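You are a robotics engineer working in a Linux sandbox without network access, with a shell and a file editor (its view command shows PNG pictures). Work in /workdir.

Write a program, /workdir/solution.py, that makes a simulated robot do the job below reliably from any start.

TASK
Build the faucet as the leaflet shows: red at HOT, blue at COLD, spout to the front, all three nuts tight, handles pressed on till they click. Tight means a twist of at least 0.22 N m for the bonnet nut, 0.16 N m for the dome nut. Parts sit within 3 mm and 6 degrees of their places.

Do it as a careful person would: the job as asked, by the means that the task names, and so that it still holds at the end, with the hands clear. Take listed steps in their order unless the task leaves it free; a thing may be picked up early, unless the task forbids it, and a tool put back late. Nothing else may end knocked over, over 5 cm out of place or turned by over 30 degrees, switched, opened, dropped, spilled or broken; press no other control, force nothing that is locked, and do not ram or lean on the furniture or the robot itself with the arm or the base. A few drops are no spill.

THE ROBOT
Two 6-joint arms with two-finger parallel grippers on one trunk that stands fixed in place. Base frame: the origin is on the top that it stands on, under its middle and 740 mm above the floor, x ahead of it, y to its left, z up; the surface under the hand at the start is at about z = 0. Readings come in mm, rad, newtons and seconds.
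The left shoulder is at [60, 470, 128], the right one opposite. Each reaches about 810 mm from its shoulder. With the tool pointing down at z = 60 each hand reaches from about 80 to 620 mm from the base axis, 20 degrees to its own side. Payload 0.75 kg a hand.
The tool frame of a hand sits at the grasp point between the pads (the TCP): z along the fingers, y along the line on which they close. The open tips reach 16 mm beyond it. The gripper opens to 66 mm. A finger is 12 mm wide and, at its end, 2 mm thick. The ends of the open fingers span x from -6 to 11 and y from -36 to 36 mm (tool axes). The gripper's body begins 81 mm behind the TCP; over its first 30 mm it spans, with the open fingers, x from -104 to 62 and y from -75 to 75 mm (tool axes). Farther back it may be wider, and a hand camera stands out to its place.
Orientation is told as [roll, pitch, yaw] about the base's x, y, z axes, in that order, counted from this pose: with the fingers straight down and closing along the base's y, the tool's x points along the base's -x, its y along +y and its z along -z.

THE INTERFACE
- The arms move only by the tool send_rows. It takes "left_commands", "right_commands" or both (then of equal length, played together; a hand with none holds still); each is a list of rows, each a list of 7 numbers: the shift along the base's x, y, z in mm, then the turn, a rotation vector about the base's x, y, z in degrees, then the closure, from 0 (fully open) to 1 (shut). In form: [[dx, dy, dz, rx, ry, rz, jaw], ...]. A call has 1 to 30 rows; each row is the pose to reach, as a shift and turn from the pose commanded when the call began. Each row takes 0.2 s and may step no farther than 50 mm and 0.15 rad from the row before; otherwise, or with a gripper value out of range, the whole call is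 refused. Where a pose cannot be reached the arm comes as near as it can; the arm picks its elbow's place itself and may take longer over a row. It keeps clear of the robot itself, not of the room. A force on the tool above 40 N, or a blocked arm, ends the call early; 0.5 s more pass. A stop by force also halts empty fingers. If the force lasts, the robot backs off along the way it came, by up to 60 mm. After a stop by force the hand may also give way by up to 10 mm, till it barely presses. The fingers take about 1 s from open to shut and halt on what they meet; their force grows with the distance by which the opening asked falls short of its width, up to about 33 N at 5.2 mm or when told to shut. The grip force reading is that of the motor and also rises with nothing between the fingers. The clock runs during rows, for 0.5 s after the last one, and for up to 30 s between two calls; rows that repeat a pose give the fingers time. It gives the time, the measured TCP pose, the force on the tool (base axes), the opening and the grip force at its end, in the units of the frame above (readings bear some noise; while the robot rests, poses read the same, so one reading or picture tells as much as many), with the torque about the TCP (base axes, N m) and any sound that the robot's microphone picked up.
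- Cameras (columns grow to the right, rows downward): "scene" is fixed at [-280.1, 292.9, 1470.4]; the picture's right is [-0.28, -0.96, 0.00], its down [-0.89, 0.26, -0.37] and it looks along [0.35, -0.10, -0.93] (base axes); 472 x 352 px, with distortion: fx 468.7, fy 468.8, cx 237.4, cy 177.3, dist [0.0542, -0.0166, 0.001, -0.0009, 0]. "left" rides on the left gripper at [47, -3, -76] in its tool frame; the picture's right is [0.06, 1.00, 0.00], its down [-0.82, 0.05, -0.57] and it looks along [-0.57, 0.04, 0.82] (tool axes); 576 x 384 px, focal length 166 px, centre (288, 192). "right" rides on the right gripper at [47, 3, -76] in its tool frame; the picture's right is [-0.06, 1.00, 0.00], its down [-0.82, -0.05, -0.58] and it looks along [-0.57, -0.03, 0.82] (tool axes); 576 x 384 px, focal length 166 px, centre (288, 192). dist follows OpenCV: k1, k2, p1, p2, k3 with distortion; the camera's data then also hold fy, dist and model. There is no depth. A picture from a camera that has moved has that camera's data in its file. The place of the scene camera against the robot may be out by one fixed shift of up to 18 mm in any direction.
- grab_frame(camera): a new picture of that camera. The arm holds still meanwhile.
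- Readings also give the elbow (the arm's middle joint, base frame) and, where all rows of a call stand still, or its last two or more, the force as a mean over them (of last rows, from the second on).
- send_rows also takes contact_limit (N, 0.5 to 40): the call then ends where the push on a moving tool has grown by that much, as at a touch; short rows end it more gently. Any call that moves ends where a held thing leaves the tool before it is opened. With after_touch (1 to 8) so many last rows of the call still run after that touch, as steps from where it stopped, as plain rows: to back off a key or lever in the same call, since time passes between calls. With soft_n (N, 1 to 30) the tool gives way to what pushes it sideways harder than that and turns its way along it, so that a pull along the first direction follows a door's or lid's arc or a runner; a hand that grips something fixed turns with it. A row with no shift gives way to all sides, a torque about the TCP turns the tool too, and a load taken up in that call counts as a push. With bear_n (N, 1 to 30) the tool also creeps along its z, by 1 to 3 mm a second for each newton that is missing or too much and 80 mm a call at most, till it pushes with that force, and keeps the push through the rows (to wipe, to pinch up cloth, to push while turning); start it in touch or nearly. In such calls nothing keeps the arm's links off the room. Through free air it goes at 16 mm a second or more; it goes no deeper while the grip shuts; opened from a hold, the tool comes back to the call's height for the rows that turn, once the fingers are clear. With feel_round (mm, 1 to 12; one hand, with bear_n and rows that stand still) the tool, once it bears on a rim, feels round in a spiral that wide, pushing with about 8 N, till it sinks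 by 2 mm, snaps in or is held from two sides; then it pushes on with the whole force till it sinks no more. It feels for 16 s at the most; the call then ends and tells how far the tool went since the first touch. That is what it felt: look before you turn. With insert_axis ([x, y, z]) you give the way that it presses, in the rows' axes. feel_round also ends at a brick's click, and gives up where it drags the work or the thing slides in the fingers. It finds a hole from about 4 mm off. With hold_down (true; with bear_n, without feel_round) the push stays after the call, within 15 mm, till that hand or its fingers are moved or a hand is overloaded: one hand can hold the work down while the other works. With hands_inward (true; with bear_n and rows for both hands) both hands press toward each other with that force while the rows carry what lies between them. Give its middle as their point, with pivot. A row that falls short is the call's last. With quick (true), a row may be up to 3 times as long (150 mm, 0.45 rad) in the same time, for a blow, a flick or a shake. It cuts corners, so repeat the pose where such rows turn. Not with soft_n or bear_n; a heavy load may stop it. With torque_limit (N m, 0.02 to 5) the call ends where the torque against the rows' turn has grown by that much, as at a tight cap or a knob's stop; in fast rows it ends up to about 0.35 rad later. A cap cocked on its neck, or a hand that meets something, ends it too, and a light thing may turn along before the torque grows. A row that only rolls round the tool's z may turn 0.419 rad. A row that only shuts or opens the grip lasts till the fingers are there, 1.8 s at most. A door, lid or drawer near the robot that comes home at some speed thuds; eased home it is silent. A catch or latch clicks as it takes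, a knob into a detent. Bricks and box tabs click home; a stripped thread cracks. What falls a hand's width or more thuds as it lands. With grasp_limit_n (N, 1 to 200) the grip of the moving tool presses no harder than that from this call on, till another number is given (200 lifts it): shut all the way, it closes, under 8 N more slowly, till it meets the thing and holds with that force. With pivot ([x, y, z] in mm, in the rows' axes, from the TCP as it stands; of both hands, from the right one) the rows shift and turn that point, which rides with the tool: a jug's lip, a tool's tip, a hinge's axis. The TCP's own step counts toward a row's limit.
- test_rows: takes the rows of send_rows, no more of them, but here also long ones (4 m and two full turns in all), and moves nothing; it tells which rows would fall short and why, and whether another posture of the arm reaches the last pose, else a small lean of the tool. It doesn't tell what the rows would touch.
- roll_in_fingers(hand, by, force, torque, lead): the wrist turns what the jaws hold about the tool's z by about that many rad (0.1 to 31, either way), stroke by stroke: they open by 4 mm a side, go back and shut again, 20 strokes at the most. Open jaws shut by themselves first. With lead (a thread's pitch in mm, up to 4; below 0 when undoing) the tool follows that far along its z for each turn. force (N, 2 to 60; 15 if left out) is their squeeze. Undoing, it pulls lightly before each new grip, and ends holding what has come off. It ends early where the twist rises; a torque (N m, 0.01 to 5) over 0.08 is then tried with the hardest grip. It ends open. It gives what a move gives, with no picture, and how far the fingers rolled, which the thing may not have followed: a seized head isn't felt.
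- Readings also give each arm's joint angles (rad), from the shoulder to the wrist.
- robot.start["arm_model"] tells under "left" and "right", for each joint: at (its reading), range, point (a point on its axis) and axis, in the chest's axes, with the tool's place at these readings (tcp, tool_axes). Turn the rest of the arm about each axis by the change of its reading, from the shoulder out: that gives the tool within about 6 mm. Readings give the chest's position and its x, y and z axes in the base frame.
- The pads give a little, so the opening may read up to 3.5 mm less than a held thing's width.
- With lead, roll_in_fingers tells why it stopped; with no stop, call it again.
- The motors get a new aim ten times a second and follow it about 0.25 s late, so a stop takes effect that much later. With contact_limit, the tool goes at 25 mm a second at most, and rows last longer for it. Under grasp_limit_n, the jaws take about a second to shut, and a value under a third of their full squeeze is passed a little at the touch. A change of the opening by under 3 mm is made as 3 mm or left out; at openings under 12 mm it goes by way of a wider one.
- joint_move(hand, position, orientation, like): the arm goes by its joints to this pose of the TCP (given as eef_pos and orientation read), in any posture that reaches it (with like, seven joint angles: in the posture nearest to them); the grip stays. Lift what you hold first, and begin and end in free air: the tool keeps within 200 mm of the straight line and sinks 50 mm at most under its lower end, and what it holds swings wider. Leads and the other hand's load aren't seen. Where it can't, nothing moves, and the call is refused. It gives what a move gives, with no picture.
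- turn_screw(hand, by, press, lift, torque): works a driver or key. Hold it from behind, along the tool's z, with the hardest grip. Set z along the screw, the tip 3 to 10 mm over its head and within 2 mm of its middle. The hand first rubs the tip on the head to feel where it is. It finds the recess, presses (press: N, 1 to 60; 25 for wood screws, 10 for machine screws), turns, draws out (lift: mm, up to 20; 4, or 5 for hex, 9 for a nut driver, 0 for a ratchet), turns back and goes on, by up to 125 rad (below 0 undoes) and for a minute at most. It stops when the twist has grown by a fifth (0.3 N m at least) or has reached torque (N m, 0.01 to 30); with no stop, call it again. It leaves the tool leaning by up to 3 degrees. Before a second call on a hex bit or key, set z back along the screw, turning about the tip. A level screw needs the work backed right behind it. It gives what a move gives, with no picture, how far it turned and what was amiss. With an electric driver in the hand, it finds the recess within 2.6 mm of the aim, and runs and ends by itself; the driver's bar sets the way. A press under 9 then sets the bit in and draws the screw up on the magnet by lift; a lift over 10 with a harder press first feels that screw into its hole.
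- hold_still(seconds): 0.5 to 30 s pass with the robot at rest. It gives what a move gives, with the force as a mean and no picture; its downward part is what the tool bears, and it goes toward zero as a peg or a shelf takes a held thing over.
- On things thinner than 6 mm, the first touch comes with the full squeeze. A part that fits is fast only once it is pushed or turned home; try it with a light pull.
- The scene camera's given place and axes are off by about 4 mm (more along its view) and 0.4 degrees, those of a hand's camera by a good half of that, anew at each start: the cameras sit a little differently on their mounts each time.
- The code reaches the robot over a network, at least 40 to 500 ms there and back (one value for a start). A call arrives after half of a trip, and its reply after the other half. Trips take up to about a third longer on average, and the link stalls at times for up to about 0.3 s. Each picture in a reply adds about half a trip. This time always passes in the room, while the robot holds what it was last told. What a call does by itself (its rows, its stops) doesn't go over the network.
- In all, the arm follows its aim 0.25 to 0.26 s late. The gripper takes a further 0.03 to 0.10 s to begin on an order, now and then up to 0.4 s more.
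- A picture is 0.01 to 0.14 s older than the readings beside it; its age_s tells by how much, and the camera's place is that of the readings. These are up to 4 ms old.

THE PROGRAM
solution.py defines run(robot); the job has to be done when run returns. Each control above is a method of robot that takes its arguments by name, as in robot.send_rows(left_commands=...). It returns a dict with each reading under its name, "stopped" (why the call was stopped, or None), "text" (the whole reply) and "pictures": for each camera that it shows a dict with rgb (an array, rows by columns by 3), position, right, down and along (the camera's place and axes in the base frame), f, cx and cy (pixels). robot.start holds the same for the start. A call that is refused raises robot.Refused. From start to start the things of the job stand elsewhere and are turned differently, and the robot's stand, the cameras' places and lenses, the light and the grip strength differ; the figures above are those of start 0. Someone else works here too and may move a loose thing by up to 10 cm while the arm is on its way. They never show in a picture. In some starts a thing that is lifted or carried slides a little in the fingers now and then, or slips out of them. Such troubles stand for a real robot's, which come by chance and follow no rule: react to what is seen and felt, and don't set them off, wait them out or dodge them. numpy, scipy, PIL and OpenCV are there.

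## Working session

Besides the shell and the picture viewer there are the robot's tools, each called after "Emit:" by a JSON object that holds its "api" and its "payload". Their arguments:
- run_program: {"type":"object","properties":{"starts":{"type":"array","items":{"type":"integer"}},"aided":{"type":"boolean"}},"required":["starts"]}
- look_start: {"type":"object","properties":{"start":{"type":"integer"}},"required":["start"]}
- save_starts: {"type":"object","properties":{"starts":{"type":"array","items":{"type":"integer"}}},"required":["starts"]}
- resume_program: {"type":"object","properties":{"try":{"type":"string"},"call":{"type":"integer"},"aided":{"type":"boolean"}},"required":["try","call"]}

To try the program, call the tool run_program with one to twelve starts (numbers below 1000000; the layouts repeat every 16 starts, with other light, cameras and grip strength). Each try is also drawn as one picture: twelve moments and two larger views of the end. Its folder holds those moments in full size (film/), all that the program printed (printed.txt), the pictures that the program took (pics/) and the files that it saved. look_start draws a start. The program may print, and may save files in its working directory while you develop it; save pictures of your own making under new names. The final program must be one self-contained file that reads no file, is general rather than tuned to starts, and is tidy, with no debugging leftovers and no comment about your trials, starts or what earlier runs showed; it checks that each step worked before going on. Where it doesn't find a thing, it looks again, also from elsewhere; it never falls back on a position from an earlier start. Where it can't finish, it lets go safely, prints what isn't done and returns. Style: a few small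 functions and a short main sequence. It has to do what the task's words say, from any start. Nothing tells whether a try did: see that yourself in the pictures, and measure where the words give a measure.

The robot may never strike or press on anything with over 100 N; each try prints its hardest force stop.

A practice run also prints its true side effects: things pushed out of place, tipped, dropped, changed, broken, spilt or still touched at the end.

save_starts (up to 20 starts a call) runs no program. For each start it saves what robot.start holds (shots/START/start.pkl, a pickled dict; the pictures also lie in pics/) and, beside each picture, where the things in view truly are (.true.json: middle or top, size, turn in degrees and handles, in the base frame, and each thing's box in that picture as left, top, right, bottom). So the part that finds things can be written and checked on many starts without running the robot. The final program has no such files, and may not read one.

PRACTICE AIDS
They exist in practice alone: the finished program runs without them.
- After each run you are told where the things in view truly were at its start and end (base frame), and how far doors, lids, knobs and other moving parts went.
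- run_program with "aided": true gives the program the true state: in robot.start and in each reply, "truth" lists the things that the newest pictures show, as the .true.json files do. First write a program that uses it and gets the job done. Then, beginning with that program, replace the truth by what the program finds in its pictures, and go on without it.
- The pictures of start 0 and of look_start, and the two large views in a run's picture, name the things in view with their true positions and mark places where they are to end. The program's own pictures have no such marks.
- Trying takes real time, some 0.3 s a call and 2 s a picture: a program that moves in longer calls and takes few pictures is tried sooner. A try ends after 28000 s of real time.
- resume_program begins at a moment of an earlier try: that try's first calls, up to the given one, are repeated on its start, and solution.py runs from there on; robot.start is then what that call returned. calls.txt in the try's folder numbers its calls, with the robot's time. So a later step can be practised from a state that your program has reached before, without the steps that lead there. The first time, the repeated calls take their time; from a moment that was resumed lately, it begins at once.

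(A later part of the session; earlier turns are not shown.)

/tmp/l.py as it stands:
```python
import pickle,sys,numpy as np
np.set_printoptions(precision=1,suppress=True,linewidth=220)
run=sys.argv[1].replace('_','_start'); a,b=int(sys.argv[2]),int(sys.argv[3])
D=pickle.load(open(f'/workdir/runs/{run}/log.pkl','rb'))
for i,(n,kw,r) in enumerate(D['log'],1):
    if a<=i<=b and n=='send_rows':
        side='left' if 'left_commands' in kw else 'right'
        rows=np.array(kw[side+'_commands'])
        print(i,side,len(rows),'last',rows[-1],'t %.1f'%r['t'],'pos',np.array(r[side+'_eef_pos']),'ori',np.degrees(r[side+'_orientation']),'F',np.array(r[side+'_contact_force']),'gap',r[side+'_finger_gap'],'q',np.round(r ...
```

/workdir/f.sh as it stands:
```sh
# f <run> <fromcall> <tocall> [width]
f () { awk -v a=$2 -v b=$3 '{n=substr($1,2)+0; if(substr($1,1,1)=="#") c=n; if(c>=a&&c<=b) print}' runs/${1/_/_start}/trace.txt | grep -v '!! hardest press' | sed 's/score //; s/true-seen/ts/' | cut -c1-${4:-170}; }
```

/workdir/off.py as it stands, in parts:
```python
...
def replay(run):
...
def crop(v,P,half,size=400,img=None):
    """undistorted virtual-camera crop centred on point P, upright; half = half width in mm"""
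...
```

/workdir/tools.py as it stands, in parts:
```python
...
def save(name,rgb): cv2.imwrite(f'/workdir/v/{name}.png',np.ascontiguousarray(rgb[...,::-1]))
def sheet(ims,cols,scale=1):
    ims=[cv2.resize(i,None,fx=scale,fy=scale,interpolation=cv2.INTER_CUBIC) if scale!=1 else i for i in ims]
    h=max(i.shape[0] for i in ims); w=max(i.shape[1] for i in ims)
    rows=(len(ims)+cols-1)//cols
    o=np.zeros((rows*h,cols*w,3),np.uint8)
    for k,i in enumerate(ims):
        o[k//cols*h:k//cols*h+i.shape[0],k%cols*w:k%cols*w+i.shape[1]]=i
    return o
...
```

Emit:
{"api": "run_program", "payload": {"starts": [128,131,133,134,136,138,140,141,143,144,150,159], "aided": true}}

```text
start 128: the program ran to its end; ended at 1526 s after 702 calls; force stops 0; side effects: none; picture: runs/026_start128/film.png
truly, at the start (base frame, mm): faucet base middle [120.0, 200.0, 63.0], turned 90.0 degrees; hot cartridge middle [197.0, 444.0, 24.0], turned 103.0 degrees; bell cover middle [280.0, 123.0, 14.0], turned 150.0 degrees; cold cartridge middle [267.0, 229.0, 24.0], turned -117.0 degrees; bell cover middle [363.0, 165.0, 14.0], turned -69.0 degrees; bearing ring middle [230.0, 490.0, 22.0], turned -102.0 degrees; swivel spout middle [338.0, 621.0, 16.0], turned -175.0 degrees; bonnet nut middle [144.0, -8.0, 8.0], turned -96.0 degrees; hot handle middle [449.0, -138.0, 13.0], turned -71.0 degrees; bonnet nut middle [337.0, -152.0, 8.0], turned -121.0 degrees; cold handle middle [355.0, -31.0, 13.0], turned -9.0 degrees; dome nut middle [534.0, -36.0, 11.0], turned -76.0 degrees; slotted lid middle [409.0, -513.0, 13.0], turned -88.0 degrees; mesh lid middle [409.0, -423.0, 13.0], turned -87.0 degrees; small-parts cup middle [389.0, -330.0, 50.0],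 turned -92.0 degrees; carrier frame middle [259.0, -550.0, 18.0], turned -90.0 degrees
truly, at the end (base frame, mm): faucet base middle [116.0, 201.0, 63.0], turned 90.0 degrees; bell cover middle [117.0, 303.0, 74.0], turned 60.0 degrees; bell cover middle [116.0, 100.0, 74.0], turned 141.0 degrees; bearing ring middle [116.0, 201.0, 68.0], turned -11.0 degrees; swivel spout middle [208.0, 203.0, 113.0], turned 91.0 degrees; hot handle middle [117.0, 99.0, 105.0], turned 91.0 degrees; cold handle middle [116.0, 303.0, 105.0], turned -90.0 degrees; dome nut middle [116.0, 201.0, 125.0], turned 102.0 degrees; small-parts cup middle [389.0, -330.0, 50.0], turned -92.0 degrees; faucet parts board middle [325.0, 505.0, 25.0], turned -102.0 degrees; mesh lid middle [409.0, -423.0, 13.0], turned -87.0 degrees; cutlery cup middle [249.0, -330.0, 50.0], turned -88.0 degrees; slotted lid middle [409.0, -513.0, 13.0], turned -88.0 degrees; cutlery cup middle [389.0, -232.0, 50.0], turned -93.0 degrees; carrier frame middle [259.0, -550.0, 18.0], turned -90.0 degrees; cutlery cup middle [249.0, -232.0, 50.0], turned -89.0 degrees
The faucet is built.

start 131: the program ran to its end; ended at 1269 s after 641 calls; force stops 0; side effects: none; picture: runs/026_start131/film.png
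truly, at the start (base frame, mm): faucet base middle [367.0, 163.0, 63.0], turned -92.0 degrees; hot cartridge middle [129.0, 269.0, 24.0], turned -40.0 degrees; bell cover middle [112.0, 180.0, 14.0], turned -173.0 degrees; cold cartridge middle [491.0, 315.0, 24.0], turned 25.0 degrees; bell cover middle [233.0, 123.0, 14.0], turned -102.0 degrees; bearing ring middle [220.0, 398.0, 22.0], turned -87.0 degrees; swivel spout middle [315.0, 478.0, 57.0], turned -87.0 degrees; bonnet nut middle [166.0, -25.0, 8.0], turned -116.0 degrees; hot handle middle [423.0, -172.0, 13.0], turned 147.0 degrees; bonnet nut middle [250.0, -73.0, 8.0], turned -26.0 degrees; cold handle middle [340.0, -73.0, 13.0], turned -40.0 degrees; dome nut middle [482.0, -73.0, 11.0], turned -102.0 degrees; small-parts cup middle [389.0, -380.0, 50.0], turned -92.0 degrees; mesh lid middle [409.0, -473.0, 13.0], turned -87.0 degrees; slotted lid middle [409.0, -563.0, 13.0], turned -88.0 degrees; cutlery cup middle [249.0, -380.0, 50.0], turned -88.0 degrees
truly, at the end (base frame, mm): faucet base middle [364.0, 164.0, 63.0], turned -92.0 degrees; bell cover middle [368.0, 266.0, 74.0], turned 81.0 degrees; bell cover middle [361.0, 63.0, 74.0], turned 150.0 degrees; bearing ring middle [365.0, 164.0, 68.0], turned -118.0 degrees; swivel spout middle [273.0, 167.0, 113.0], turned -92.0 degrees; hot handle middle [367.0, 266.0, 105.0], turned 88.0 degrees; cold handle middle [361.0, 62.0, 105.0], turned -91.0 degrees; dome nut middle [364.0, 164.0, 125.0], turned 27.0 degrees; small-parts cup middle [389.0, -380.0, 50.0], turned -92.0 degrees; cutlery cup middle [249.0, -380.0, 50.0], turned -88.0 degrees; faucet parts board middle [308.0, 438.0, 25.0], turned -87.0 degrees; mesh lid middle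 [409.0, -473.0, 13.0], turned -87.0 degrees; cutlery cup middle [389.0, -282.0, 50.0], turned -93.0 degrees; cutlery cup middle [249.0, -282.0, 50.0], turned -89.0 degrees; slotted lid middle [409.0, -563.0, 13.0], turned -88.0 degrees; carrier frame middle [259.0, -600.0, 18.0], turned -90.0 degrees
The faucet is built.

start 133: the program ran to its end; ended at 1342 s after 721 calls; force stops 0; side effects: none; picture: runs/026_start133/film.png
truly, at the start (base frame, mm): faucet base middle [356.0, 152.0, 63.0], turned -91.0 degrees; hot cartridge middle [184.0, 266.0, 24.0], turned 94.0 degrees; bell cover middle [173.0, 156.0, 14.0], turned 169.0 degrees; cold cartridge middle [244.0, 155.0, 24.0], turned 130.0 degrees; bell cover middle [244.0, 30.0, 14.0], turned 87.0 degrees; bearing ring middle [261.0, 405.0, 22.0], turned -80.0 degrees; swivel spout middle [346.0, 495.0, 57.0], turned -80.0 degrees; bonnet nut middle [159.0, -28.0, 8.0], turned 38.0 degrees; hot handle middle [444.0, -181.0, 13.0], turned -80.0 degrees; bonnet nut middle [257.0, -77.0, 8.0], turned -70.0 degrees; cold handle middle [338.0, -92.0, 13.0], turned -37.0 degrees; dome nut middle [539.0, -80.0, 11.0], turned -83.0 degrees; small-parts cup middle [389.0, -380.0, 50.0], turned -92.0 degrees; mesh lid middle [409.0, -473.0, 13.0], turned -87.0 degrees; slotted lid middle [409.0, -563.0, 13.0], turned -88.0 degrees; cutlery cup middle [249.0, -380.0, 50.0], turned -88.0 degrees
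truly, at the end (base frame, mm): faucet base middle [348.0, 154.0, 63.0], turned -91.0 degrees; bell cover middle [349.0, 255.0, 74.0], turned -101.0 degrees; bell cover middle [346.0, 52.0, 74.0], turned -19.0 degrees; bearing ring middle [349.0, 154.0, 68.0], turned 51.0 degrees; swivel spout middle [256.0, 156.0, 113.0], turned -91.0 degrees; hot handle middle [349.0, 256.0, 105.0], turned -91.0 degrees; cold handle middle [346.0, 52.0, 105.0], turned -90.0 degrees; dome nut middle [348.0, 154.0, 125.0], turned 24.0 degrees; small-parts cup middle [389.0, -380.0, 50.0], turned -92.0 degrees; cutlery cup middle [249.0, -380.0, 50.0], turned -88.0 degrees; faucet parts board middle [344.0, 454.0, 25.0], turned -81.0 degrees; mesh lid middle [409.0, -473.0, 13.0], turned -87.0 degrees; cutlery cup middle [389.0, -282.0, 50.0], turned -93.0 degrees; cutlery cup middle [249.0, -282.0, 50.0], turned -89.0 degrees; slotted lid middle [409.0, -563.0, 13.0], turned -88.0 degrees; carrier frame middle [259.0, -600.0, 18.0], turned -90.0 degrees
The faucet is built.

start 134: the program ran to its end; ended at 1392 s after 718 calls; force stops 0; side effects: none; picture: runs/026_start134/film.png
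truly, at the start (base frame, mm): faucet base middle [396.0, 167.0, 63.0], turned 75.0 degrees; hot cartridge middle [461.0, 406.0, 36.0], turned -142.0 degrees; bell cover middle [210.0, 148.0, 14.0], turned -140.0 degrees; cold cartridge middle [176.0, 330.0, 24.0], turned 126.0 degrees; bell cover middle [113.0, 46.0, 14.0], turned -121.0 degrees; bearing ring middle [255.0, 443.0, 22.0], turned -99.0 degrees; swivel spout middle [364.0, 502.0, 57.0], turned -99.0 degrees; bonnet nut middle [233.0, 47.0, 8.0], turned -86.0 degrees; hot handle middle [469.0, -187.0, 13.0], turned -48.0 degrees; bonnet nut middle [199.0, -175.0, 8.0], turned -66.0 degrees; cold handle middle [311.0, -94.0, 13.0], turned 176.0 degrees; dome nut middle [522.0, -94.0, 11.0], turned -127.0 degrees; small-parts cup middle [389.0, -380.0, 50.0], turned -92.0 degrees; mesh lid middle [409.0, -473.0, 13.0], turned -87.0 degrees; slotted lid middle [409.0, -563.0, 13.0], turned -88.0 degrees; cutlery cup middle [249.0, -380.0, 50.0], turned -88.0 degrees
truly, at the end (base frame, mm): faucet base middle [373.0, 183.0, 63.0], turned 79.0 degrees; bell cover middle [354.0, 83.0, 74.0], turned 166.0 degrees; bell cover middle [393.0, 281.0, 74.0], turned 62.0 degrees; bearing ring middle [372.0, 183.0, 68.0], turned -108.0 degrees; swivel spout middle [463.0, 167.0, 113.0], turned 80.0 degrees; hot handle middle [353.0, 83.0, 105.0], turned 79.0 degrees; cold handle middle [393.0, 282.0, 105.0], turned 168.0 degrees; dome nut middle [373.0, 183.0, 125.0], turned 150.0 degrees; small-parts cup middle [389.0, -380.0, 50.0], turned -92.0 degrees; cutlery cup middle [249.0, -380.0, 50.0], turned -88.0 degrees; faucet parts board middle [349.0, 464.0, 25.0], turned -99.0 degrees; mesh lid middle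 [409.0, -473.0, 13.0], turned -87.0 degrees; cutlery cup middle [389.0, -282.0, 50.0], turned -93.0 degrees; cutlery cup middle [249.0, -282.0, 50.0], turned -89.0 degrees; slotted lid middle [409.0, -563.0, 13.0], turned -88.0 degrees; carrier frame middle [259.0, -600.0, 18.0], turned -90.0 degrees
The faucet is built.

start 136: the program ran to its end; ended at 1521 s after 789 calls; force stops 0; side effects: none; picture: runs/026_start136/film.png
truly, at the start (base frame, mm): faucet base middle [373.0, 169.0, 63.0], turned -91.0 degrees; hot cartridge middle [472.0, 110.0, 24.0], turned -72.0 degrees; bell cover middle [219.0, 49.0, 14.0], turned 135.0 degrees; cold cartridge middle [476.0, 222.0, 24.0], turned 76.0 degrees; bell cover middle [635.0, -152.0, 14.0], turned -39.0 degrees; bearing ring middle [239.0, 439.0, 22.0], turned -96.0 degrees; swivel spout middle [345.0, 504.0, 57.0], turned -96.0 degrees; bonnet nut middle [295.0, -39.0, 8.0], turned -116.0 degrees; hot handle middle [330.0, -170.0, 13.0], turned -96.0 degrees; bonnet nut middle [171.0, -144.0, 8.0], turned -84.0 degrees; cold handle middle [381.0, -69.0, 13.0], turned -39.0 degrees; dome nut middle [471.0, -94.0, 11.0], turned -81.0 degrees; small-parts cup middle [389.0, -380.0, 50.0], turned -92.0 degrees; mesh lid middle [409.0, -473.0, 13.0], turned -87.0 degrees; slotted lid middle [409.0, -563.0, 13.0], turned -88.0 degrees; cutlery cup middle [249.0, -380.0, 50.0], turned -88.0 degrees
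truly, at the end (base frame, mm): faucet base middle [368.0, 171.0, 63.0], turned -91.0 degrees; bell cover middle [369.0, 272.0, 74.0], turned -166.0 degrees; bell cover middle [366.0, 69.0, 74.0], turned -41.0 degrees; bearing ring middle [368.0, 170.0, 68.0], turned -111.0 degrees; swivel spout middle [276.0, 172.0, 113.0], turned -91.0 degrees; hot handle middle [370.0, 273.0, 105.0], turned 179.0 degrees; cold handle middle [366.0, 69.0, 105.0], turned 89.0 degrees; dome nut middle [368.0, 171.0, 125.0], turned 84.0 degrees; small-parts cup middle [389.0, -380.0, 50.0], turned -92.0 degrees; cutlery cup middle [249.0, -380.0, 50.0], turned -88.0 degrees; faucet parts board middle [331.0, 465.0, 25.0], turned -96.0 degrees; mesh lid middle [409.0, -473.0, 13.0], turned -87.0 degrees; cutlery cup middle [389.0, -282.0, 50.0], turned -93.0 degrees; cutlery cup middle [249.0, -282.0, 50.0], turned -89.0 degrees; slotted lid middle [409.0, -563.0, 13.0], turned -88.0 degrees; carrier frame middle [259.0, -600.0, 18.0], turned -90.0 degrees
Mishap with the dome nut: it is no longer where it was
The faucet is built.

start 138: the program ran to its end; ended at 1343 s after 623 calls; force stops 0; side effects: none; picture: runs/026_start138/film.png
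truly, at the start (base frame, mm): faucet base middle [219.0, 152.0, 63.0], turned 175.0 degrees; hot cartridge middle [419.0, 295.0, 24.0], turned -171.0 degrees; bell cover middle [283.0, -84.0, 14.0], turned -75.0 degrees; cold cartridge middle [499.0, 59.0, 24.0], turned -115.0 degrees; bell cover middle [582.0, -118.0, 14.0], turned -102.0 degrees; bearing ring middle [266.0, 423.0, 22.0], turned -86.0 degrees; swivel spout middle [360.0, 504.0, 57.0], turned -86.0 degrees; bonnet nut middle [194.0, -73.0, 8.0], turned 103.0 degrees; hot handle middle [300.0, -187.0, 13.0], turned -93.0 degrees; bonnet nut middle [128.0, -70.0, 8.0], turned -82.0 degrees; cold handle middle [385.0, -64.0, 13.0], turned -30.0 degrees; dome nut middle [465.0, -107.0, 11.0], turned -92.0 degrees; small-parts cup middle [389.0, -380.0, 50.0], turned -92.0 degrees; mesh lid middle [409.0, -473.0, 13.0], turned -87.0 degrees; slotted lid middle [409.0, -563.0, 13.0], turned -88.0 degrees; cutlery cup middle [249.0, -380.0, 50.0], turned -88.0 degrees
truly, at the end (base frame, mm): faucet base middle [219.0, 154.0, 63.0], turned 175.0 degrees; bell cover middle [319.0, 146.0, 74.0], turned 160.0 degrees; bell cover middle [117.0, 164.0, 74.0], turned -63.0 degrees; bearing ring middle [219.0, 153.0, 68.0], turned -46.0 degrees; swivel spout middle [227.0, 245.0, 113.0], turned 175.0 degrees; hot handle middle [320.0, 145.0, 105.0], turned 85.0 degrees; cold handle middle [117.0, 164.0, 105.0], turned 84.0 degrees; dome nut middle [219.0, 154.0, 125.0], turned -83.0 degrees; small-parts cup middle [389.0, -380.0, 50.0], turned -92.0 degrees; cutlery cup middle [249.0, -380.0, 50.0], turned -88.0 degrees; faucet parts board middle [353.0, 464.0, 25.0], turned -86.0 degrees; mesh lid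 middle [409.0, -473.0, 13.0], turned -87.0 degrees; cutlery cup middle [389.0, -282.0, 50.0], turned -93.0 degrees; cutlery cup middle [249.0, -282.0, 50.0], turned -89.0 degrees; slotted lid middle [409.0, -563.0, 13.0], turned -88.0 degrees; carrier frame middle [259.0, -600.0, 18.0], turned -90.0 degrees
Mishap with the dome nut: it is no longer where it was
The faucet is built.

start 140: the program ran to its end; ended at 1346 s after 622 calls; force stops 0; side effects: none; picture: runs/026_start140/film.png
truly, at the start (base frame, mm): faucet base middle [355.0, 169.0, 63.0], turned -91.0 degrees; hot cartridge middle [263.0, 300.0, 24.0], turned 140.0 degrees; bell cover middle [479.0, 3.0, 14.0], turned -60.0 degrees; cold cartridge middle [205.0, 190.0, 24.0], turned 106.0 degrees; bell cover middle [184.0, 61.0, 14.0], turned -105.0 degrees; bearing ring middle [234.0, 408.0, 22.0], turned -97.0 degrees; swivel spout middle [341.0, 470.0, 57.0], turned -97.0 degrees; bonnet nut middle [174.0, -103.0, 8.0], turned 0.0 degrees; hot handle middle [375.0, -192.0, 13.0], turned -74.0 degrees; bonnet nut middle [295.0, -152.0, 8.0], turned -116.0 degrees; cold handle middle [318.0, -56.0, 13.0], turned 138.0 degrees; dome nut middle [525.0, -111.0, 11.0], turned -91.0 degrees; small-parts cup middle [389.0, -380.0, 50.0], turned -92.0 degrees; mesh lid middle [409.0, -473.0, 13.0], turned -87.0 degrees; slotted lid middle [409.0, -563.0, 13.0], turned -88.0 degrees; cutlery cup middle [249.0, -380.0, 50.0], turned -88.0 degrees
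truly, at the end (base frame, mm): faucet base middle [347.0, 170.0, 63.0], turned -93.0 degrees; bell cover middle [342.0, 69.0, 74.0], turned 27.0 degrees; bell cover middle [352.0, 272.0, 74.0], turned -3.0 degrees; bearing ring middle [347.0, 170.0, 68.0], turned -115.0 degrees; swivel spout middle [255.0, 176.0, 113.0], turned -94.0 degrees; hot handle middle [352.0, 272.0, 105.0], turned 87.0 degrees; cold handle middle [341.0, 69.0, 105.0], turned -93.0 degrees; dome nut middle [347.0, 170.0, 125.0], turned 60.0 degrees; small-parts cup middle [389.0, -380.0, 50.0], turned -92.0 degrees; cutlery cup middle [249.0, -380.0, 50.0], turned -88.0 degrees; faucet parts board middle [327.0, 432.0, 25.0], turned -97.0 degrees; mesh lid middle [409.0, -473.0, 13.0], turned -87.0 degrees; cutlery cup middle [389.0, -282.0, 50.0], turned -93.0 degrees; cutlery cup middle [249.0, -282.0, 50.0], turned -89.0 degrees; slotted lid middle [409.0, -563.0, 13.0], turned -88.0 degrees; carrier frame middle [259.0, -600.0, 18.0], turned -90.0 degrees
The faucet is built.

start 141: the program ran to its end; ended at 1354 s after 701 calls; force stops 0; side effects: none; picture: runs/026_start141/film.png
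truly, at the start (base frame, mm): faucet base middle [367.0, 176.0, 63.0], turned -91.0 degrees; hot cartridge middle [266.0, 157.0, 24.0], turned -101.0 degrees; bell cover middle [121.0, 3.0, 14.0], turned -2.0 degrees; cold cartridge middle [185.0, 165.0, 24.0], turned 99.0 degrees; bell cover middle [479.0, -5.0, 14.0], turned 93.0 degrees; bearing ring middle [246.0, 406.0, 22.0], turned -93.0 degrees; swivel spout middle [349.0, 476.0, 57.0], turned -93.0 degrees; bonnet nut middle [191.0, -5.0, 8.0], turned -84.0 degrees; hot handle middle [376.0, -173.0, 13.0], turned -66.0 degrees; bonnet nut middle [85.0, -102.0, 8.0], turned -97.0 degrees; cold handle middle [338.0, -70.0, 13.0], turned -41.0 degrees; dome nut middle [473.0, -148.0, 11.0], turned -102.0 degrees; small-parts cup middle [389.0, -380.0, 50.0], turned -92.0 degrees; mesh lid middle [409.0, -473.0, 13.0], turned -87.0 degrees; slotted lid middle [409.0, -563.0, 13.0], turned -88.0 degrees; cutlery cup middle [249.0, -380.0, 50.0], turned -88.0 degrees
truly, at the end (base frame, mm): faucet base middle [364.0, 176.0, 63.0], turned -92.0 degrees; bell cover middle [367.0, 279.0, 74.0], turned -80.0 degrees; bell cover middle [361.0, 76.0, 74.0], turned -105.0 degrees; bearing ring middle [364.0, 176.0, 68.0], turned 54.0 degrees; swivel spout middle [272.0, 180.0, 113.0], turned -92.0 degrees; hot handle middle [367.0, 278.0, 105.0], turned -91.0 degrees; cold handle middle [361.0, 75.0, 105.0], turned -91.0 degrees; dome nut middle [364.0, 176.0, 125.0], turned -6.0 degrees; small-parts cup middle [389.0, -380.0, 50.0], turned -92.0 degrees; cutlery cup middle [249.0, -380.0, 50.0], turned -88.0 degrees; faucet parts board middle [338.0, 437.0, 25.0], turned -93.0 degrees; cutlery cup middle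 [389.0, -282.0, 50.0], turned -93.0 degrees; mesh lid middle [409.0, -473.0, 13.0], turned -87.0 degrees; cutlery cup middle [249.0, -282.0, 50.0], turned -89.0 degrees; slotted lid middle [409.0, -563.0, 13.0], turned -88.0 degrees; carrier frame middle [259.0, -600.0, 18.0], turned -90.0 degrees
Mishap with the bonnet nut: it is no longer where it was
The faucet is built.

start 143: the program ran to its end; ended at 1140 s after 522 calls; force stops 0; side effects: none; picture: runs/026_start143/film.png
truly, at the start (base frame, mm): faucet base middle [222.0, 56.0, 63.0], turned -179.0 degrees; hot cartridge middle [348.0, 210.0, 24.0], turned 17.0 degrees; bell cover middle [431.0, 147.0, 14.0], turned -153.0 degrees; cold cartridge middle [210.0, 485.0, 36.0], turned -12.0 degrees; bell cover middle [79.0, -88.0, 14.0], turned -142.0 degrees; bearing ring middle [254.0, 390.0, 22.0], turned -90.0 degrees; swivel spout middle [326.0, 580.0, 16.0], turned -161.0 degrees; bonnet nut middle [237.0, -48.0, 8.0], turned 165.0 degrees; hot handle middle [458.0, -185.0, 13.0], turned -75.0 degrees; bonnet nut middle [243.0, -196.0, 8.0], turned -97.0 degrees; cold handle middle [370.0, -66.0, 13.0], turned -45.0 degrees; dome nut middle [550.0, -135.0, 11.0], turned -61.0 degrees; small-parts cup middle [389.0, -380.0, 50.0], turned -92.0 degrees; mesh lid middle [409.0, -473.0, 13.0], turned -87.0 degrees; slotted lid middle [409.0, -563.0, 13.0], turned -88.0 degrees; cutlery cup middle [249.0, -380.0, 50.0], turned -88.0 degrees
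truly, at the end (base frame, mm): faucet base middle [221.0, 57.0, 63.0], turned -177.0 degrees; hot cartridge middle [323.0, 62.0, 84.0], turned 143.0 degrees; bell cover middle [323.0, 62.0, 74.0], turned -136.0 degrees; cold cartridge middle [120.0, 51.0, 84.0], turned -24.0 degrees; bell cover middle [120.0, 51.0, 74.0], turned -139.0 degrees; bearing ring middle [250.0, 97.0, 55.0], turned 162.0 degrees; swivel spout middle [326.0, 580.0, 16.0], turned -161.0 degrees; hot handle middle [458.0, -185.0, 13.0], turned -75.0 degrees; cold handle middle [370.0, -66.0, 13.0], turned -45.0 degrees; dome nut middle [550.0, -135.0, 11.0], turned -61.0 degrees; small-parts cup middle [389.0, -380.0, 50.0], turned -92.0 degrees; cutlery cup middle [249.0, -380.0, 50.0], turned -88.0 degrees; mesh lid middle [409.0, -473.0, 13.0], turned -87.0 degrees; faucet parts board middle [344.0, 425.0, 25.0], turned -90.0 degrees; cutlery cup middle [389.0, -282.0, 50.0], turned -93.0 degrees; cutlery cup middle [249.0, -282.0, 50.0], turned -89.0 degrees
Mishap with the bearing ring: stopped in row 28 (left hand): the held thing left the tool; the commanded pose is now the measured one
Mishap with the bearing ring: it is not on its place
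Mishap with the bearing ring: the arm's way is blocked
Stopped: the bearing ring is nowhere to be seen. Not done: bearing ring, spout, dome nut, hot handle, cold handle.

start 144: the program ran to its end; ended at 1474 s after 748 calls; force stops 0; side effects: none; picture: runs/026_start144/film.png
truly, at the start (base frame, mm): faucet base middle [120.0, 200.0, 63.0], turned 90.0 degrees; hot cartridge middle [197.0, 444.0, 24.0], turned 103.0 degrees; bell cover middle [280.0, 123.0, 14.0], turned 150.0 degrees; cold cartridge middle [267.0, 229.0, 24.0], turned -117.0 degrees; bell cover middle [363.0, 165.0, 14.0], turned -69.0 degrees; bearing ring middle [230.0, 490.0, 22.0], turned -102.0 degrees; swivel spout middle [338.0, 621.0, 16.0], turned -175.0 degrees; bonnet nut middle [144.0, -8.0, 8.0], turned -96.0 degrees; hot handle middle [449.0, -138.0, 13.0], turned -71.0 degrees; bonnet nut middle [337.0, -152.0, 8.0], turned -121.0 degrees; cold handle middle [355.0, -31.0, 13.0], turned -9.0 degrees; dome nut middle [534.0, -36.0, 11.0], turned -76.0 degrees; slotted lid middle [409.0, -513.0, 13.0], turned -88.0 degrees; mesh lid middle [409.0, -423.0, 13.0], turned -87.0 degrees; small-parts cup middle [389.0, -330.0, 50.0], turned -92.0 degrees; carrier frame middle [259.0, -550.0, 18.0], turned -90.0 degrees
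truly, at the end (base frame, mm): faucet base middle [115.0, 216.0, 63.0], turned 92.0 degrees; bell cover middle [110.0, 318.0, 74.0], turned 92.0 degrees; bell cover middle [119.0, 115.0, 74.0], turned 143.0 degrees; bearing ring middle [115.0, 216.0, 68.0], turned -146.0 degrees; swivel spout middle [207.0, 220.0, 113.0], turned 92.0 degrees; hot handle middle [119.0, 115.0, 105.0], turned -177.0 degrees; cold handle middle [111.0, 318.0, 105.0], turned 91.0 degrees; dome nut middle [115.0, 216.0, 125.0], turned 145.0 degrees; small-parts cup middle [389.0, -330.0, 50.0], turned -92.0 degrees; mesh lid middle [409.0, -423.0, 13.0], turned -87.0 degrees; cutlery cup middle [249.0, -330.0, 50.0], turned -88.0 degrees; faucet parts board middle [325.0, 505.0, 25.0], turned -102.0 degrees; slotted lid middle [409.0, -513.0, 13.0], turned -88.0 degrees; carrier frame middle [259.0, -550.0, 18.0], turned -90.0 degrees; cutlery cup middle [389.0, -232.0, 50.0], turned -93.0 degrees; cutlery cup middle [249.0, -232.0, 50.0], turned -89.0 degrees
The faucet is built.

start 150: the program ran to its end; ended at 1396 s after 699 calls; force stops 0; side effects: none; picture: runs/026_start150/film.png
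truly, at the start (base frame, mm): faucet base middle [396.0, 167.0, 63.0], turned 75.0 degrees; hot cartridge middle [461.0, 406.0, 36.0], turned -142.0 degrees; bell cover middle [210.0, 148.0, 14.0], turned -140.0 degrees; cold cartridge middle [176.0, 330.0, 24.0], turned 126.0 degrees; bell cover middle [113.0, 46.0, 14.0], turned -121.0 degrees; bearing ring middle [255.0, 443.0, 22.0], turned -99.0 degrees; swivel spout middle [364.0, 502.0, 57.0], turned -99.0 degrees; bonnet nut middle [233.0, 47.0, 8.0], turned -86.0 degrees; hot handle middle [469.0, -187.0, 13.0], turned -48.0 degrees; bonnet nut middle [199.0, -175.0, 8.0], turned -66.0 degrees; cold handle middle [311.0, -94.0, 13.0], turned 176.0 degrees; dome nut middle [522.0, -94.0, 11.0], turned -127.0 degrees; small-parts cup middle [389.0, -380.0, 50.0], turned -92.0 degrees; mesh lid middle [409.0, -473.0, 13.0], turned -87.0 degrees; slotted lid middle [409.0, -563.0, 13.0], turned -88.0 degrees; cutlery cup middle [249.0, -380.0, 50.0], turned -88.0 degrees
truly, at the end (base frame, mm): faucet base middle [373.0, 182.0, 63.0], turned 78.0 degrees; bell cover middle [353.0, 83.0, 74.0], turned 164.0 degrees; bell cover middle [395.0, 281.0, 74.0], turned 61.0 degrees; bearing ring middle [372.0, 183.0, 68.0], turned -61.0 degrees; swivel spout middle [463.0, 164.0, 113.0], turned 78.0 degrees; hot handle middle [352.0, 82.0, 105.0], turned -12.0 degrees; cold handle middle [394.0, 281.0, 105.0], turned 168.0 degrees; dome nut middle [373.0, 182.0, 125.0], turned 140.0 degrees; small-parts cup middle [389.0, -380.0, 50.0], turned -92.0 degrees; cutlery cup middle [249.0, -380.0, 50.0], turned -88.0 degrees; faucet parts board middle [349.0, 464.0, 25.0], turned -99.0 degrees; mesh lid middle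 [409.0, -473.0, 13.0], turned -87.0 degrees; cutlery cup middle [389.0, -282.0, 50.0], turned -93.0 degrees; cutlery cup middle [249.0, -282.0, 50.0], turned -89.0 degrees; slotted lid middle [409.0, -563.0, 13.0], turned -88.0 degrees; carrier frame middle [259.0, -600.0, 18.0], turned -90.0 degrees
The faucet is built.

start 159: the program ran to its end; ended at 1612 s after 755 calls; force stops 0; side effects: none; picture: runs/026_start159/film.png
truly, at the start (base frame, mm): faucet base middle [222.0, 56.0, 63.0], turned -179.0 degrees; hot cartridge middle [348.0, 210.0, 24.0], turned 17.0 degrees; bell cover middle [431.0, 147.0, 14.0], turned -153.0 degrees; cold cartridge middle [210.0, 485.0, 36.0], turned -12.0 degrees; bell cover middle [79.0, -88.0, 14.0], turned -142.0 degrees; bearing ring middle [254.0, 390.0, 22.0], turned -90.0 degrees; swivel spout middle [326.0, 580.0, 16.0], turned -161.0 degrees; bonnet nut middle [237.0, -48.0, 8.0], turned 165.0 degrees; hot handle middle [458.0, -185.0, 13.0], turned -75.0 degrees; bonnet nut middle [243.0, -196.0, 8.0], turned -97.0 degrees; cold handle middle [370.0, -66.0, 13.0], turned -45.0 degrees; dome nut middle [550.0, -135.0, 11.0], turned -61.0 degrees; small-parts cup middle [389.0, -380.0, 50.0], turned -92.0 degrees; mesh lid middle [409.0, -473.0, 13.0], turned -87.0 degrees; slotted lid middle [409.0, -563.0, 13.0], turned -88.0 degrees; cutlery cup middle [249.0, -380.0, 50.0], turned -88.0 degrees
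truly, at the end (base frame, mm): faucet base middle [221.0, 52.0, 63.0], turned -176.0 degrees; bell cover middle [323.0, 59.0, 74.0], turned -167.0 degrees; cold cartridge middle [120.0, 44.0, 84.0], turned -22.0 degrees; bell cover middle [120.0, 43.0, 74.0], turned -141.0 degrees; bearing ring middle [221.0, 51.0, 68.0], turned -161.0 degrees; swivel spout middle [213.0, 143.0, 113.0], turned -175.0 degrees; hot handle middle [323.0, 60.0, 105.0], turned 94.0 degrees; cold handle middle [120.0, 44.0, 105.0], turned -85.0 degrees; dome nut middle [221.0, 52.0, 125.0], turned 23.0 degrees; small-parts cup middle [389.0, -380.0, 50.0], turned -92.0 degrees; cutlery cup middle [249.0, -380.0, 50.0], turned -88.0 degrees; faucet parts board middle [344.0, 425.0, 25.0], turned -90.0 degrees; mesh lid middle [409.0, -473.0, 13.0], turned -87.0 degrees; cutlery cup middle [389.0, -282.0, 50.0], turned -93.0 degrees; cutlery cup middle [249.0, -282.0, 50.0], turned -89.0 degrees; slotted lid middle [409.0, -563.0, 13.0], turned -88.0 degrees
Mishap with the bearing ring: stopped in row 3 (left hand): the held thing left the tool; the commanded pose is now the measured one
Mishap with the spout: stopped in row 8 (left hand): the held thing left the tool; the commanded pose is now the measured one
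The faucet is built.
```

```bash
cd /workdir && . ./f.sh; n=$(grep 'move: bearing ring' runs/026_start143/trace.txt | head -1 | cut -d' ' -f1 | tr -d '#'); f 026_143 $n 900 250; cat show.py
```

```text
#363 base: base [222.   57.    1.1] tilt 0 yaw -177.3 0.60/0.76 ts [ -1.    0.  -20.6] foot 0 tilt 0 yaw -177
#363 inspect: bell cover [120.3  52.   62.5] tilt 1 yaw 92.7 0.60/0.95 ts [-0.2 -1.  -2.5] foot 60 tilt 0 yaw -139

#363 move: bearing ring left cost 4.5 at [254.7 390.   34.1] to [222.   57.   67.1] tilts 0 0 cpu 105
#366 loose: bearing ring [254.2 390.4  20.3] tilt 0 yaw 0.0 0.91/0.92 ts [-0.2 -0.4 -0.3] foot 20 tilt 0 yaw -90
#368 loose: bearing ring [253.7 390.5  20.5] tilt 0 yaw 0.0 0.88/0.89 ts [ 0.3 -0.5 -0.5] foot 20 tilt 0 yaw -90
#371 shut: [253.8 390.9  34.8] miss [0.1 0.4 0.4] F [0.3 1.5 5.2] Tz 0.06 q6 0.92 gap 37.4
#373 held: bearing ring [252.8 390.2  56.2] tilt 1 yaw 0.0 0.82/0.85 hand [-1.2 -0.  15. ] ts [ 0.2 -0.2 -0.2] foot 56 tilt 1 yaw -90
#374  !! stopped in row 28 (left hand): the held thing left the tool; the commanded pose is now the measured one
#377 mishap: bearing ring stopped in row 28 (left hand): the held thing left the tool; the commanded pose is now the measured one
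#379 base: base [221.1  57.2   0.1] tilt 0 yaw -177.0 0.75/0.56 ts [ -0.1  -0.2 -19.6] foot 0 tilt 0 yaw -177
#379 inspect: bearing ring [221.2  57.2  65. ] tilt 0 yaw 93.0 0.35/1.00 ts [ 28.8  39.8 -12. ] foot 38 tilt 35 yaw 162
#381 base: base [221.   56.9  -0.8] tilt 0 yaw -177.1 0.78/0.85 ts [  0.    0.1 -18.7] foot 0 tilt 0 yaw -177
#381 inspect: bearing ring [221.   57.1  63.7] tilt 0 yaw 92.9 0.60/0.48 ts [ 29.   39.9 -10.7] foot 38 tilt 35 yaw 162
#383 base: base [221.4  57.8  -1.1] tilt 0 yaw -177.0 0.72/0.91 ts [ -0.4  -0.8 -18.4] foot 0 tilt 0 yaw -177
#383 inspect: bearing ring [221.3  57.5  63. ] tilt 0 yaw 93.0 0.69/0.48 ts [ 28.7  39.5 -10. ] foot 38 tilt 35 yaw 162
#383 mishap: bearing ring it is not on its place
#387 found: bearing ring none [([250.0, 97.0, 55.0], 35)]
#389 found: bearing ring none [([250.0, 97.0, 55.0], 35)]
#428 found: spout [256.4 508.5  19.5] tilt 90 0.75/0.97 ts [-1.8  0.1  0.4] foot -9 tilt 90 yaw -161
#428 found: hot handle [ 458.1 -185.6    0.4] tilt 0 0.75/0.83 ts [-0.1  0.6 -0.4] foot 0 tilt 0 yaw -75
#428 found: cold handle [369.8 -65.4   0.5] tilt 0 0.78/0.87 ts [ 0.2 -0.6 -0.5] foot 0 tilt 0 yaw -45
#428 found: bearing ring none [([250.0, 97.0, 55.0], 35)]
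#428 found: dome nut [ 549.3 -134.3    0. ] tilt 0 0.74/0.96 ts [ 0.7 -0.7  0.1] foot 0 tilt 0 yaw -61
#433 found: bearing ring none [([250.0, 97.0, 55.0], 35)]
#436 found: bearing ring none [([250.0, 97.0, 55.0], 35)]
#441 found: bearing ring none [([250.0, 97.0, 55.0], 35)]
#444 found: bearing ring none [([250.0, 97.0, 55.0], 35)]
#445 mishap: bearing ring the arm's way is blocked
#449 found: bearing ring none [([250.0, 97.0, 55.0], 35)]
#452 found: bearing ring none [([250.0, 97.0, 55.0], 35)]
#490 found: spout [256.1 508.6  19.5] tilt 90 0.75/0.97 ts [-1.5  0.1  0.5] foot -9 tilt 90 yaw -161
#490 found: hot handle [ 458.  -185.9    0.5] tilt 0 0.74/0.84 ts [ 0.   0.9 -0.5] foot 0 tilt 0 yaw -75
#490 found: cold handle [369.9 -65.7   0.5] tilt 0 0.78/0.86 ts [ 0.1 -0.3 -0.5] foot 0 tilt 0 yaw -45
#490 found: bearing ring none [([250.0, 97.0, 55.0], 35)]
#490 found: dome nut [ 549.1 -134.3    0. ] tilt 0 0.76/0.95 ts [ 0.9 -0.7  0.1] foot 0 tilt 0 yaw -61
#495 found: bearing ring none [([250.0, 97.0, 55.0], 35)]
#498 found: bearing ring none [([250.0, 97.0, 55.0], 35)]
#503 found: bearing ring none [([250.0, 97.0, 55.0], 35)]
#506 found: bearing ring none [([250.0, 97.0, 55.0], 35)]
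#511 found: bearing ring none [([250.0, 97.0, 55.0], 35)]
#514 found: bearing ring none [([250.0, 97.0, 55.0], 35)]
#519 found: bearing ring none [([250.0, 97.0, 55.0], 35)]
#521 found: bearing ring none [([250.0, 97.0, 55.0], 35)]
peak MB 328 cpu 192
"""show.py out run:call[:half] ... : crops with the fitted model of that call"""
from off import *
import sys
ims=[];cache={}
for a in sys.argv[2:]:
    run,call,*h=a.split(':'); run=glob.glob(f'/workdir/runs/{run.replace("_","_start")}')[0].split('/')[-1]
    if run not in cache: cache[run]=replay(run)
    D,arms,views=cache[run]; v=max((v for v in views if v.call<=int(call)),key=lambda v:v.call)
    fits=[n for n in D['notes'] if n[1]=='fit' and n[3]==v.call]
    if not fits or h==['full']: ims.append(cv2.resize(v.rgb,(600,400))[:,100:500] if h!=['full'] else cv2.resize(v.rgb,(400,400))); continue
    n=fits[-1]; th=Thing(n[4],n[5]); half=float(h[0]) if h else th.shape.size*1.8
    ims+=[crop(v,th.middle,half,400)[0],overlay(v,th.shape,th.pose,th.middle,half,400)]
save(sys.argv[1],sheet([cv2.resize(i,(300,300)) for i in ims],4,1))
```

```bash
cd /workdir && cat > /tmp/v1.py <<'EOF'
from off import *
D,arms,views=replay('026_start143')
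ims=[]
for v in views:
    if 378<=v.call<=390 or v.call in(433,436,441,444,449,452):
        ims.append(cv2.putText(crop(v,(250,97,55),55,400)[0].copy(),str(v.call),(5,25),0,0.8,(255,255,0),2))
save('a',sheet([cv2.resize(i,(300,300)) for i in ims],4,1))
t=[t for t in views[-1].truth if 'ring' in t['name']]; print(t)
EOF
./py /tmp/v1.py; ./py /tmp/l.py 026_143 372 377 | cut -c1-200
```

```text
[{'name': 'bearing ring', 'centre': [250.0, 97.0, 55.0], 'size': [39.0, 39.0, 4.0], 'yaw': 162.0, 'tilt': 35, 'foot_top_z': [38.0, 71.0]}]
372 left 6 last [ 3.9 -2.4 42.9 -0.7 -1.6 -0.2  1. ] t 721.5 pos [252.2 390.1  71.8] ori [ -0.2  -0.6 -71.7] F [-0.8  0.9 -4.7] gap 37.4 q [0.38, -0.35, 0.0, 2.48, 0.01, 1.01, -0.87]  []
374 left 30 last [ -36.1 -332.8   82.3    1.3   -0.9 -132.7    1. ] t 729.1 pos [234.7  74.4 166.9] ori [ -0.3  -0.8 163. ] F [-0.4  0.  -0.8] gap 0.0 q [1.15, 0.27, 0.0, 1.42, 0.01, 1.47, -2.29] stop
375 left 2 last [-0.7 -0.4  4.1 -0.6 -0.4 -0.2  1. ] t 730.1 pos [234.7  74.4 166.9] ori [ -0.3  -0.8 162.9] F [ 1.9 -2.2 -1.4] gap 0.0 q [1.15, 0.27, 0.0, 1.42, 0.01, 1.47, -2.29]  []
376 left 2 last [0. 0. 0. 0. 0. 0. 0.] t 731.9 pos [234.7  74.3 167.2] ori [ -0.3  -0.8 162.9] F [ 2.1 -2.1 -1.4] gap 63.1 q [1.15, 0.27, 0.0, 1.42, 0.01, 1.47, -2.29]  []
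377 left 6 last [-0.8  1.8 58.4 -0.9 -0.4 -0.   0. ] t 733.6 pos [234.5  75.  220. ] ori [ -0.1  -0.4 162.8] F [-0.3 -1.2 -3.9] gap 63.1 q [1.15, 0.26, 0.0, 1.26, 0.0, 1.63, -2.29]  []
```

View /workdir/v/a.png

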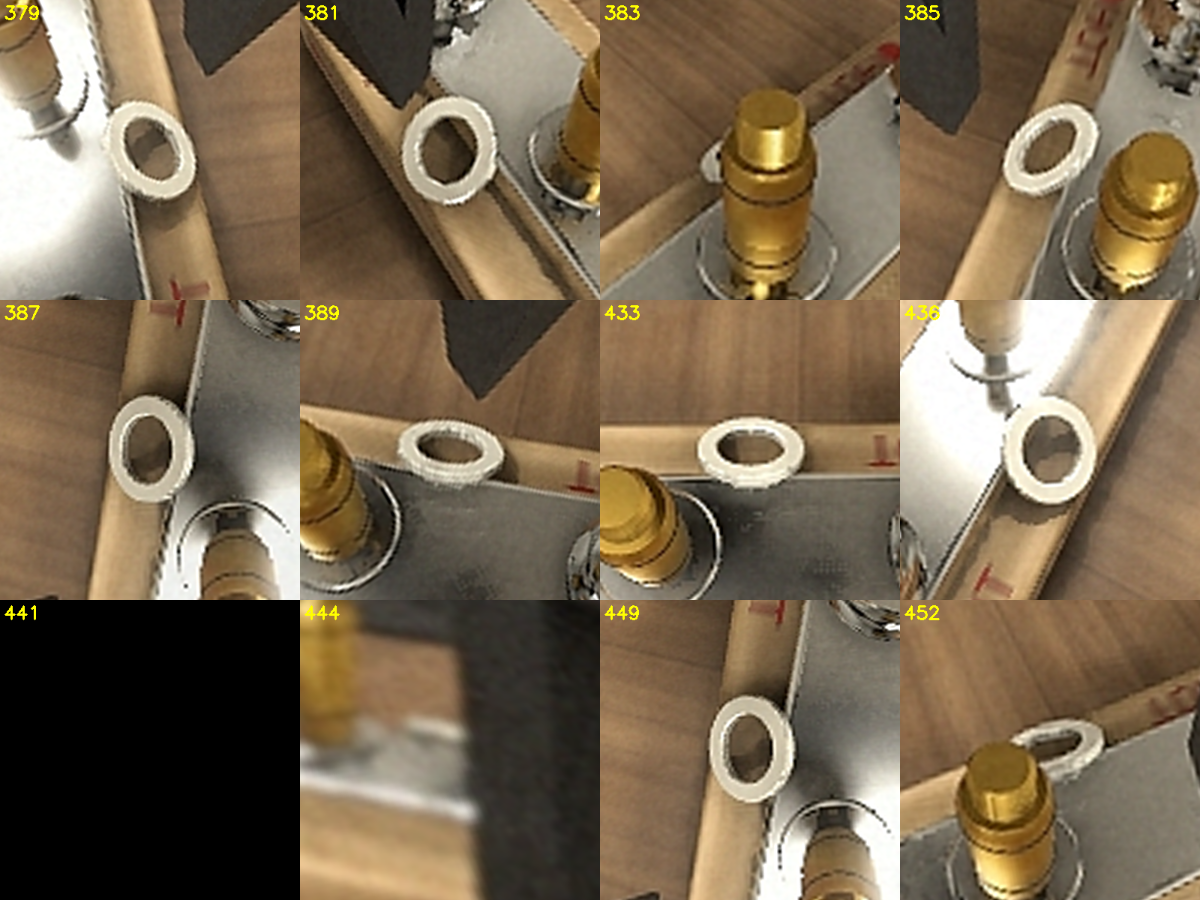

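```bash
cd /workdir && cat toss.py; cat tools.py | head -40; ls runs | tail -70 | tr '\n' ' '; du -sh runs; df -h . | tail -1
```

```text
_rng=None
def toss(world,move,held):
    arm=move.take.arm; near=_rng.random()<NEAR
    for k in range(300):
        at=np.r_[world.base.at[:2]+_rng.uniform(-110,110,2),_rng.uniform(100,170)] if near else np.r_[_rng.uniform(170,480),_rng.uniform(-150,380),_rng.uniform(70,130)]
        if not near and world.depth(np.array([at*[1,1,0]+5*UP]))[0]<45: continue
        pose=frame(at,turn_z(_rng.uniform(-3,3))@turn_y(_rng.uniform(*ANG)*_rng.choice([-1,1]))@DOWN)
        q=posture(arm.side,pose)
        if q is not None and room_around(world,arm.side,[q],66,held).min()>10: break
    travel(world,arm,pose,held); arm.set_gap(OPEN); arm.set_gap(0)
    _say('TOSS',held.name,at,'tilt %.0f'%np.degrees(tilt(pose[:3,:3]@held.axis)))
    raise Trouble('tossed')
NEAR=0.25; ANG=(0.6,1.9)
def _run(robot):
    global _rng, put_on
    _rng=np.random.default_rng(int(abs(robot.start['left_eef_pos'][0]*10)))
    world=get_bearings([Arm(robot,'left'),Arm(robot,'right')]); done=[]
    def put_on(world,move,held):
        done.append(1); set_down(world,way_out(world,held.moved(np.eye(4)),move.take),held)
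    for name,x in [STEPS[k] for k in ORDER]:
        goal=place_of(world,name,x); done.clear()
        try:
            part=max((p for p in world.loose if p.name==name),key=lambda p:p.at[1]); move=plan_move(world,part,goal)
            carry(world,part,move,toss)
        except Trouble as t: _say('first',name,t)
        try:
            for k in range(6):
                try: bring(world,goal)
                except Trouble as t: trace('mishap',name,t)
                if done: break
        except Lost as t: _say('LOST',t)
        print(name,'ok' if done else 'FAILED'); _say('RESULT',name,bool(done))
    withdraw(world)
ORDER=[9,4,8,2]
import pickle, json, glob, numpy as np, cv2
def load(s): return pickle.load(open(f'/workdir/shots/{s}/start.pkl','rb'))
def truth(s):
    out=[]
    for c in ('scene','left','right'):
        for t in json.load(open(f'/workdir/shots/{s}/pics/000_{c}.true.json'))['things']:
            if not any(o['name']==t['name'] and o['centre']==t['centre'] for o in out): out.append(t)
    return out
def save(name,rgb): cv2.imwrite(f'/workdir/v/{name}.png',np.ascontiguousarray(rgb[...,::-1]))
def sheet(ims,cols,scale=1):
    ims=[cv2.resize(i,None,fx=scale,fy=scale,interpolation=cv2.INTER_CUBIC) if scale!=1 else i for i in ims]
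    h=max(i.shape[0] for i in ims); w=max(i.shape[1] for i in ims)
    rows=(len(ims)+cols-1)//cols
    o=np.zeros((rows*h,cols*w,3),np.uint8)
    for k,i in enumerate(ims):
        o[k//cols*h:k//cols*h+i.shape[0],k%cols*w:k%cols*w+i.shape[1]]=i
    return o
def proj(c,P):
    d=np.asarray(P,float)-c['position']
    x=d@c['right'];y=d@c['down'];z=d@c['along']
    x=x/z;y=y/z
    if 'dist' in c:
        k1,k2,p1,p2,k3=c['dist'];r=x*x+y*y;s=1+k1*r+k2*r*r+k3*r**3
        x,y=x*s+2*p1*x*y+p2*(r+2*x*x),y*s+p1*(r+2*y*y)+2*p2*x*y
    return np.stack([c['cx']+c['f']*x,c['cy']+c.get('fy',c['f'])*y],-1)
def topview(c,z=0,x0=-150,x1=800,y0=-400,y1=800,res=2):
    X,Y=np.meshgrid(np.arange(x1,x0,-res),np.arange(y1,y0,-res),indexing='ij')
    uv=proj(c,np.stack([X,Y,X*0+z],-1)).astype(np.float32)
    return cv2.remap(c['rgb'],uv[...,0],uv[...,1],cv2.INTER_CUBIC)
019_start41 019_start42 019_start44 019_start46 019_start47 020_start0 021_start48 021_start51 021_start53 021_start54 021_start55 021_start56 021_start57 021_start58 021_start59 021_start61 021_start62 021_start63 022_start12 022_start3 022_start5 022_start8 023_start48 023_start56 023_start64 023_start66 023_start68 023_start70 023_start71 023_start73 023_start74 023_start75 023_start78 023_start79 024_start80 024_start81 024_start82 024_start83 024_start84 024_start86 024_start89 024_start90 024_start92 024_start93 024_start94 024_start95 025_start100 025_start103 025_start105 025_start107 025_start110 025_start111 025_start112 025_start114 025_start127 025_start96 025_start97 025_start98 026_start128 026_start131 026_start133 026_start134 026_start136 026_start138 026_start140 026_start141 026_start143 026_start144 026_start150 026_start159 5.1G	runs
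/dev/vda        252G  6.8G   75G   9% /
```

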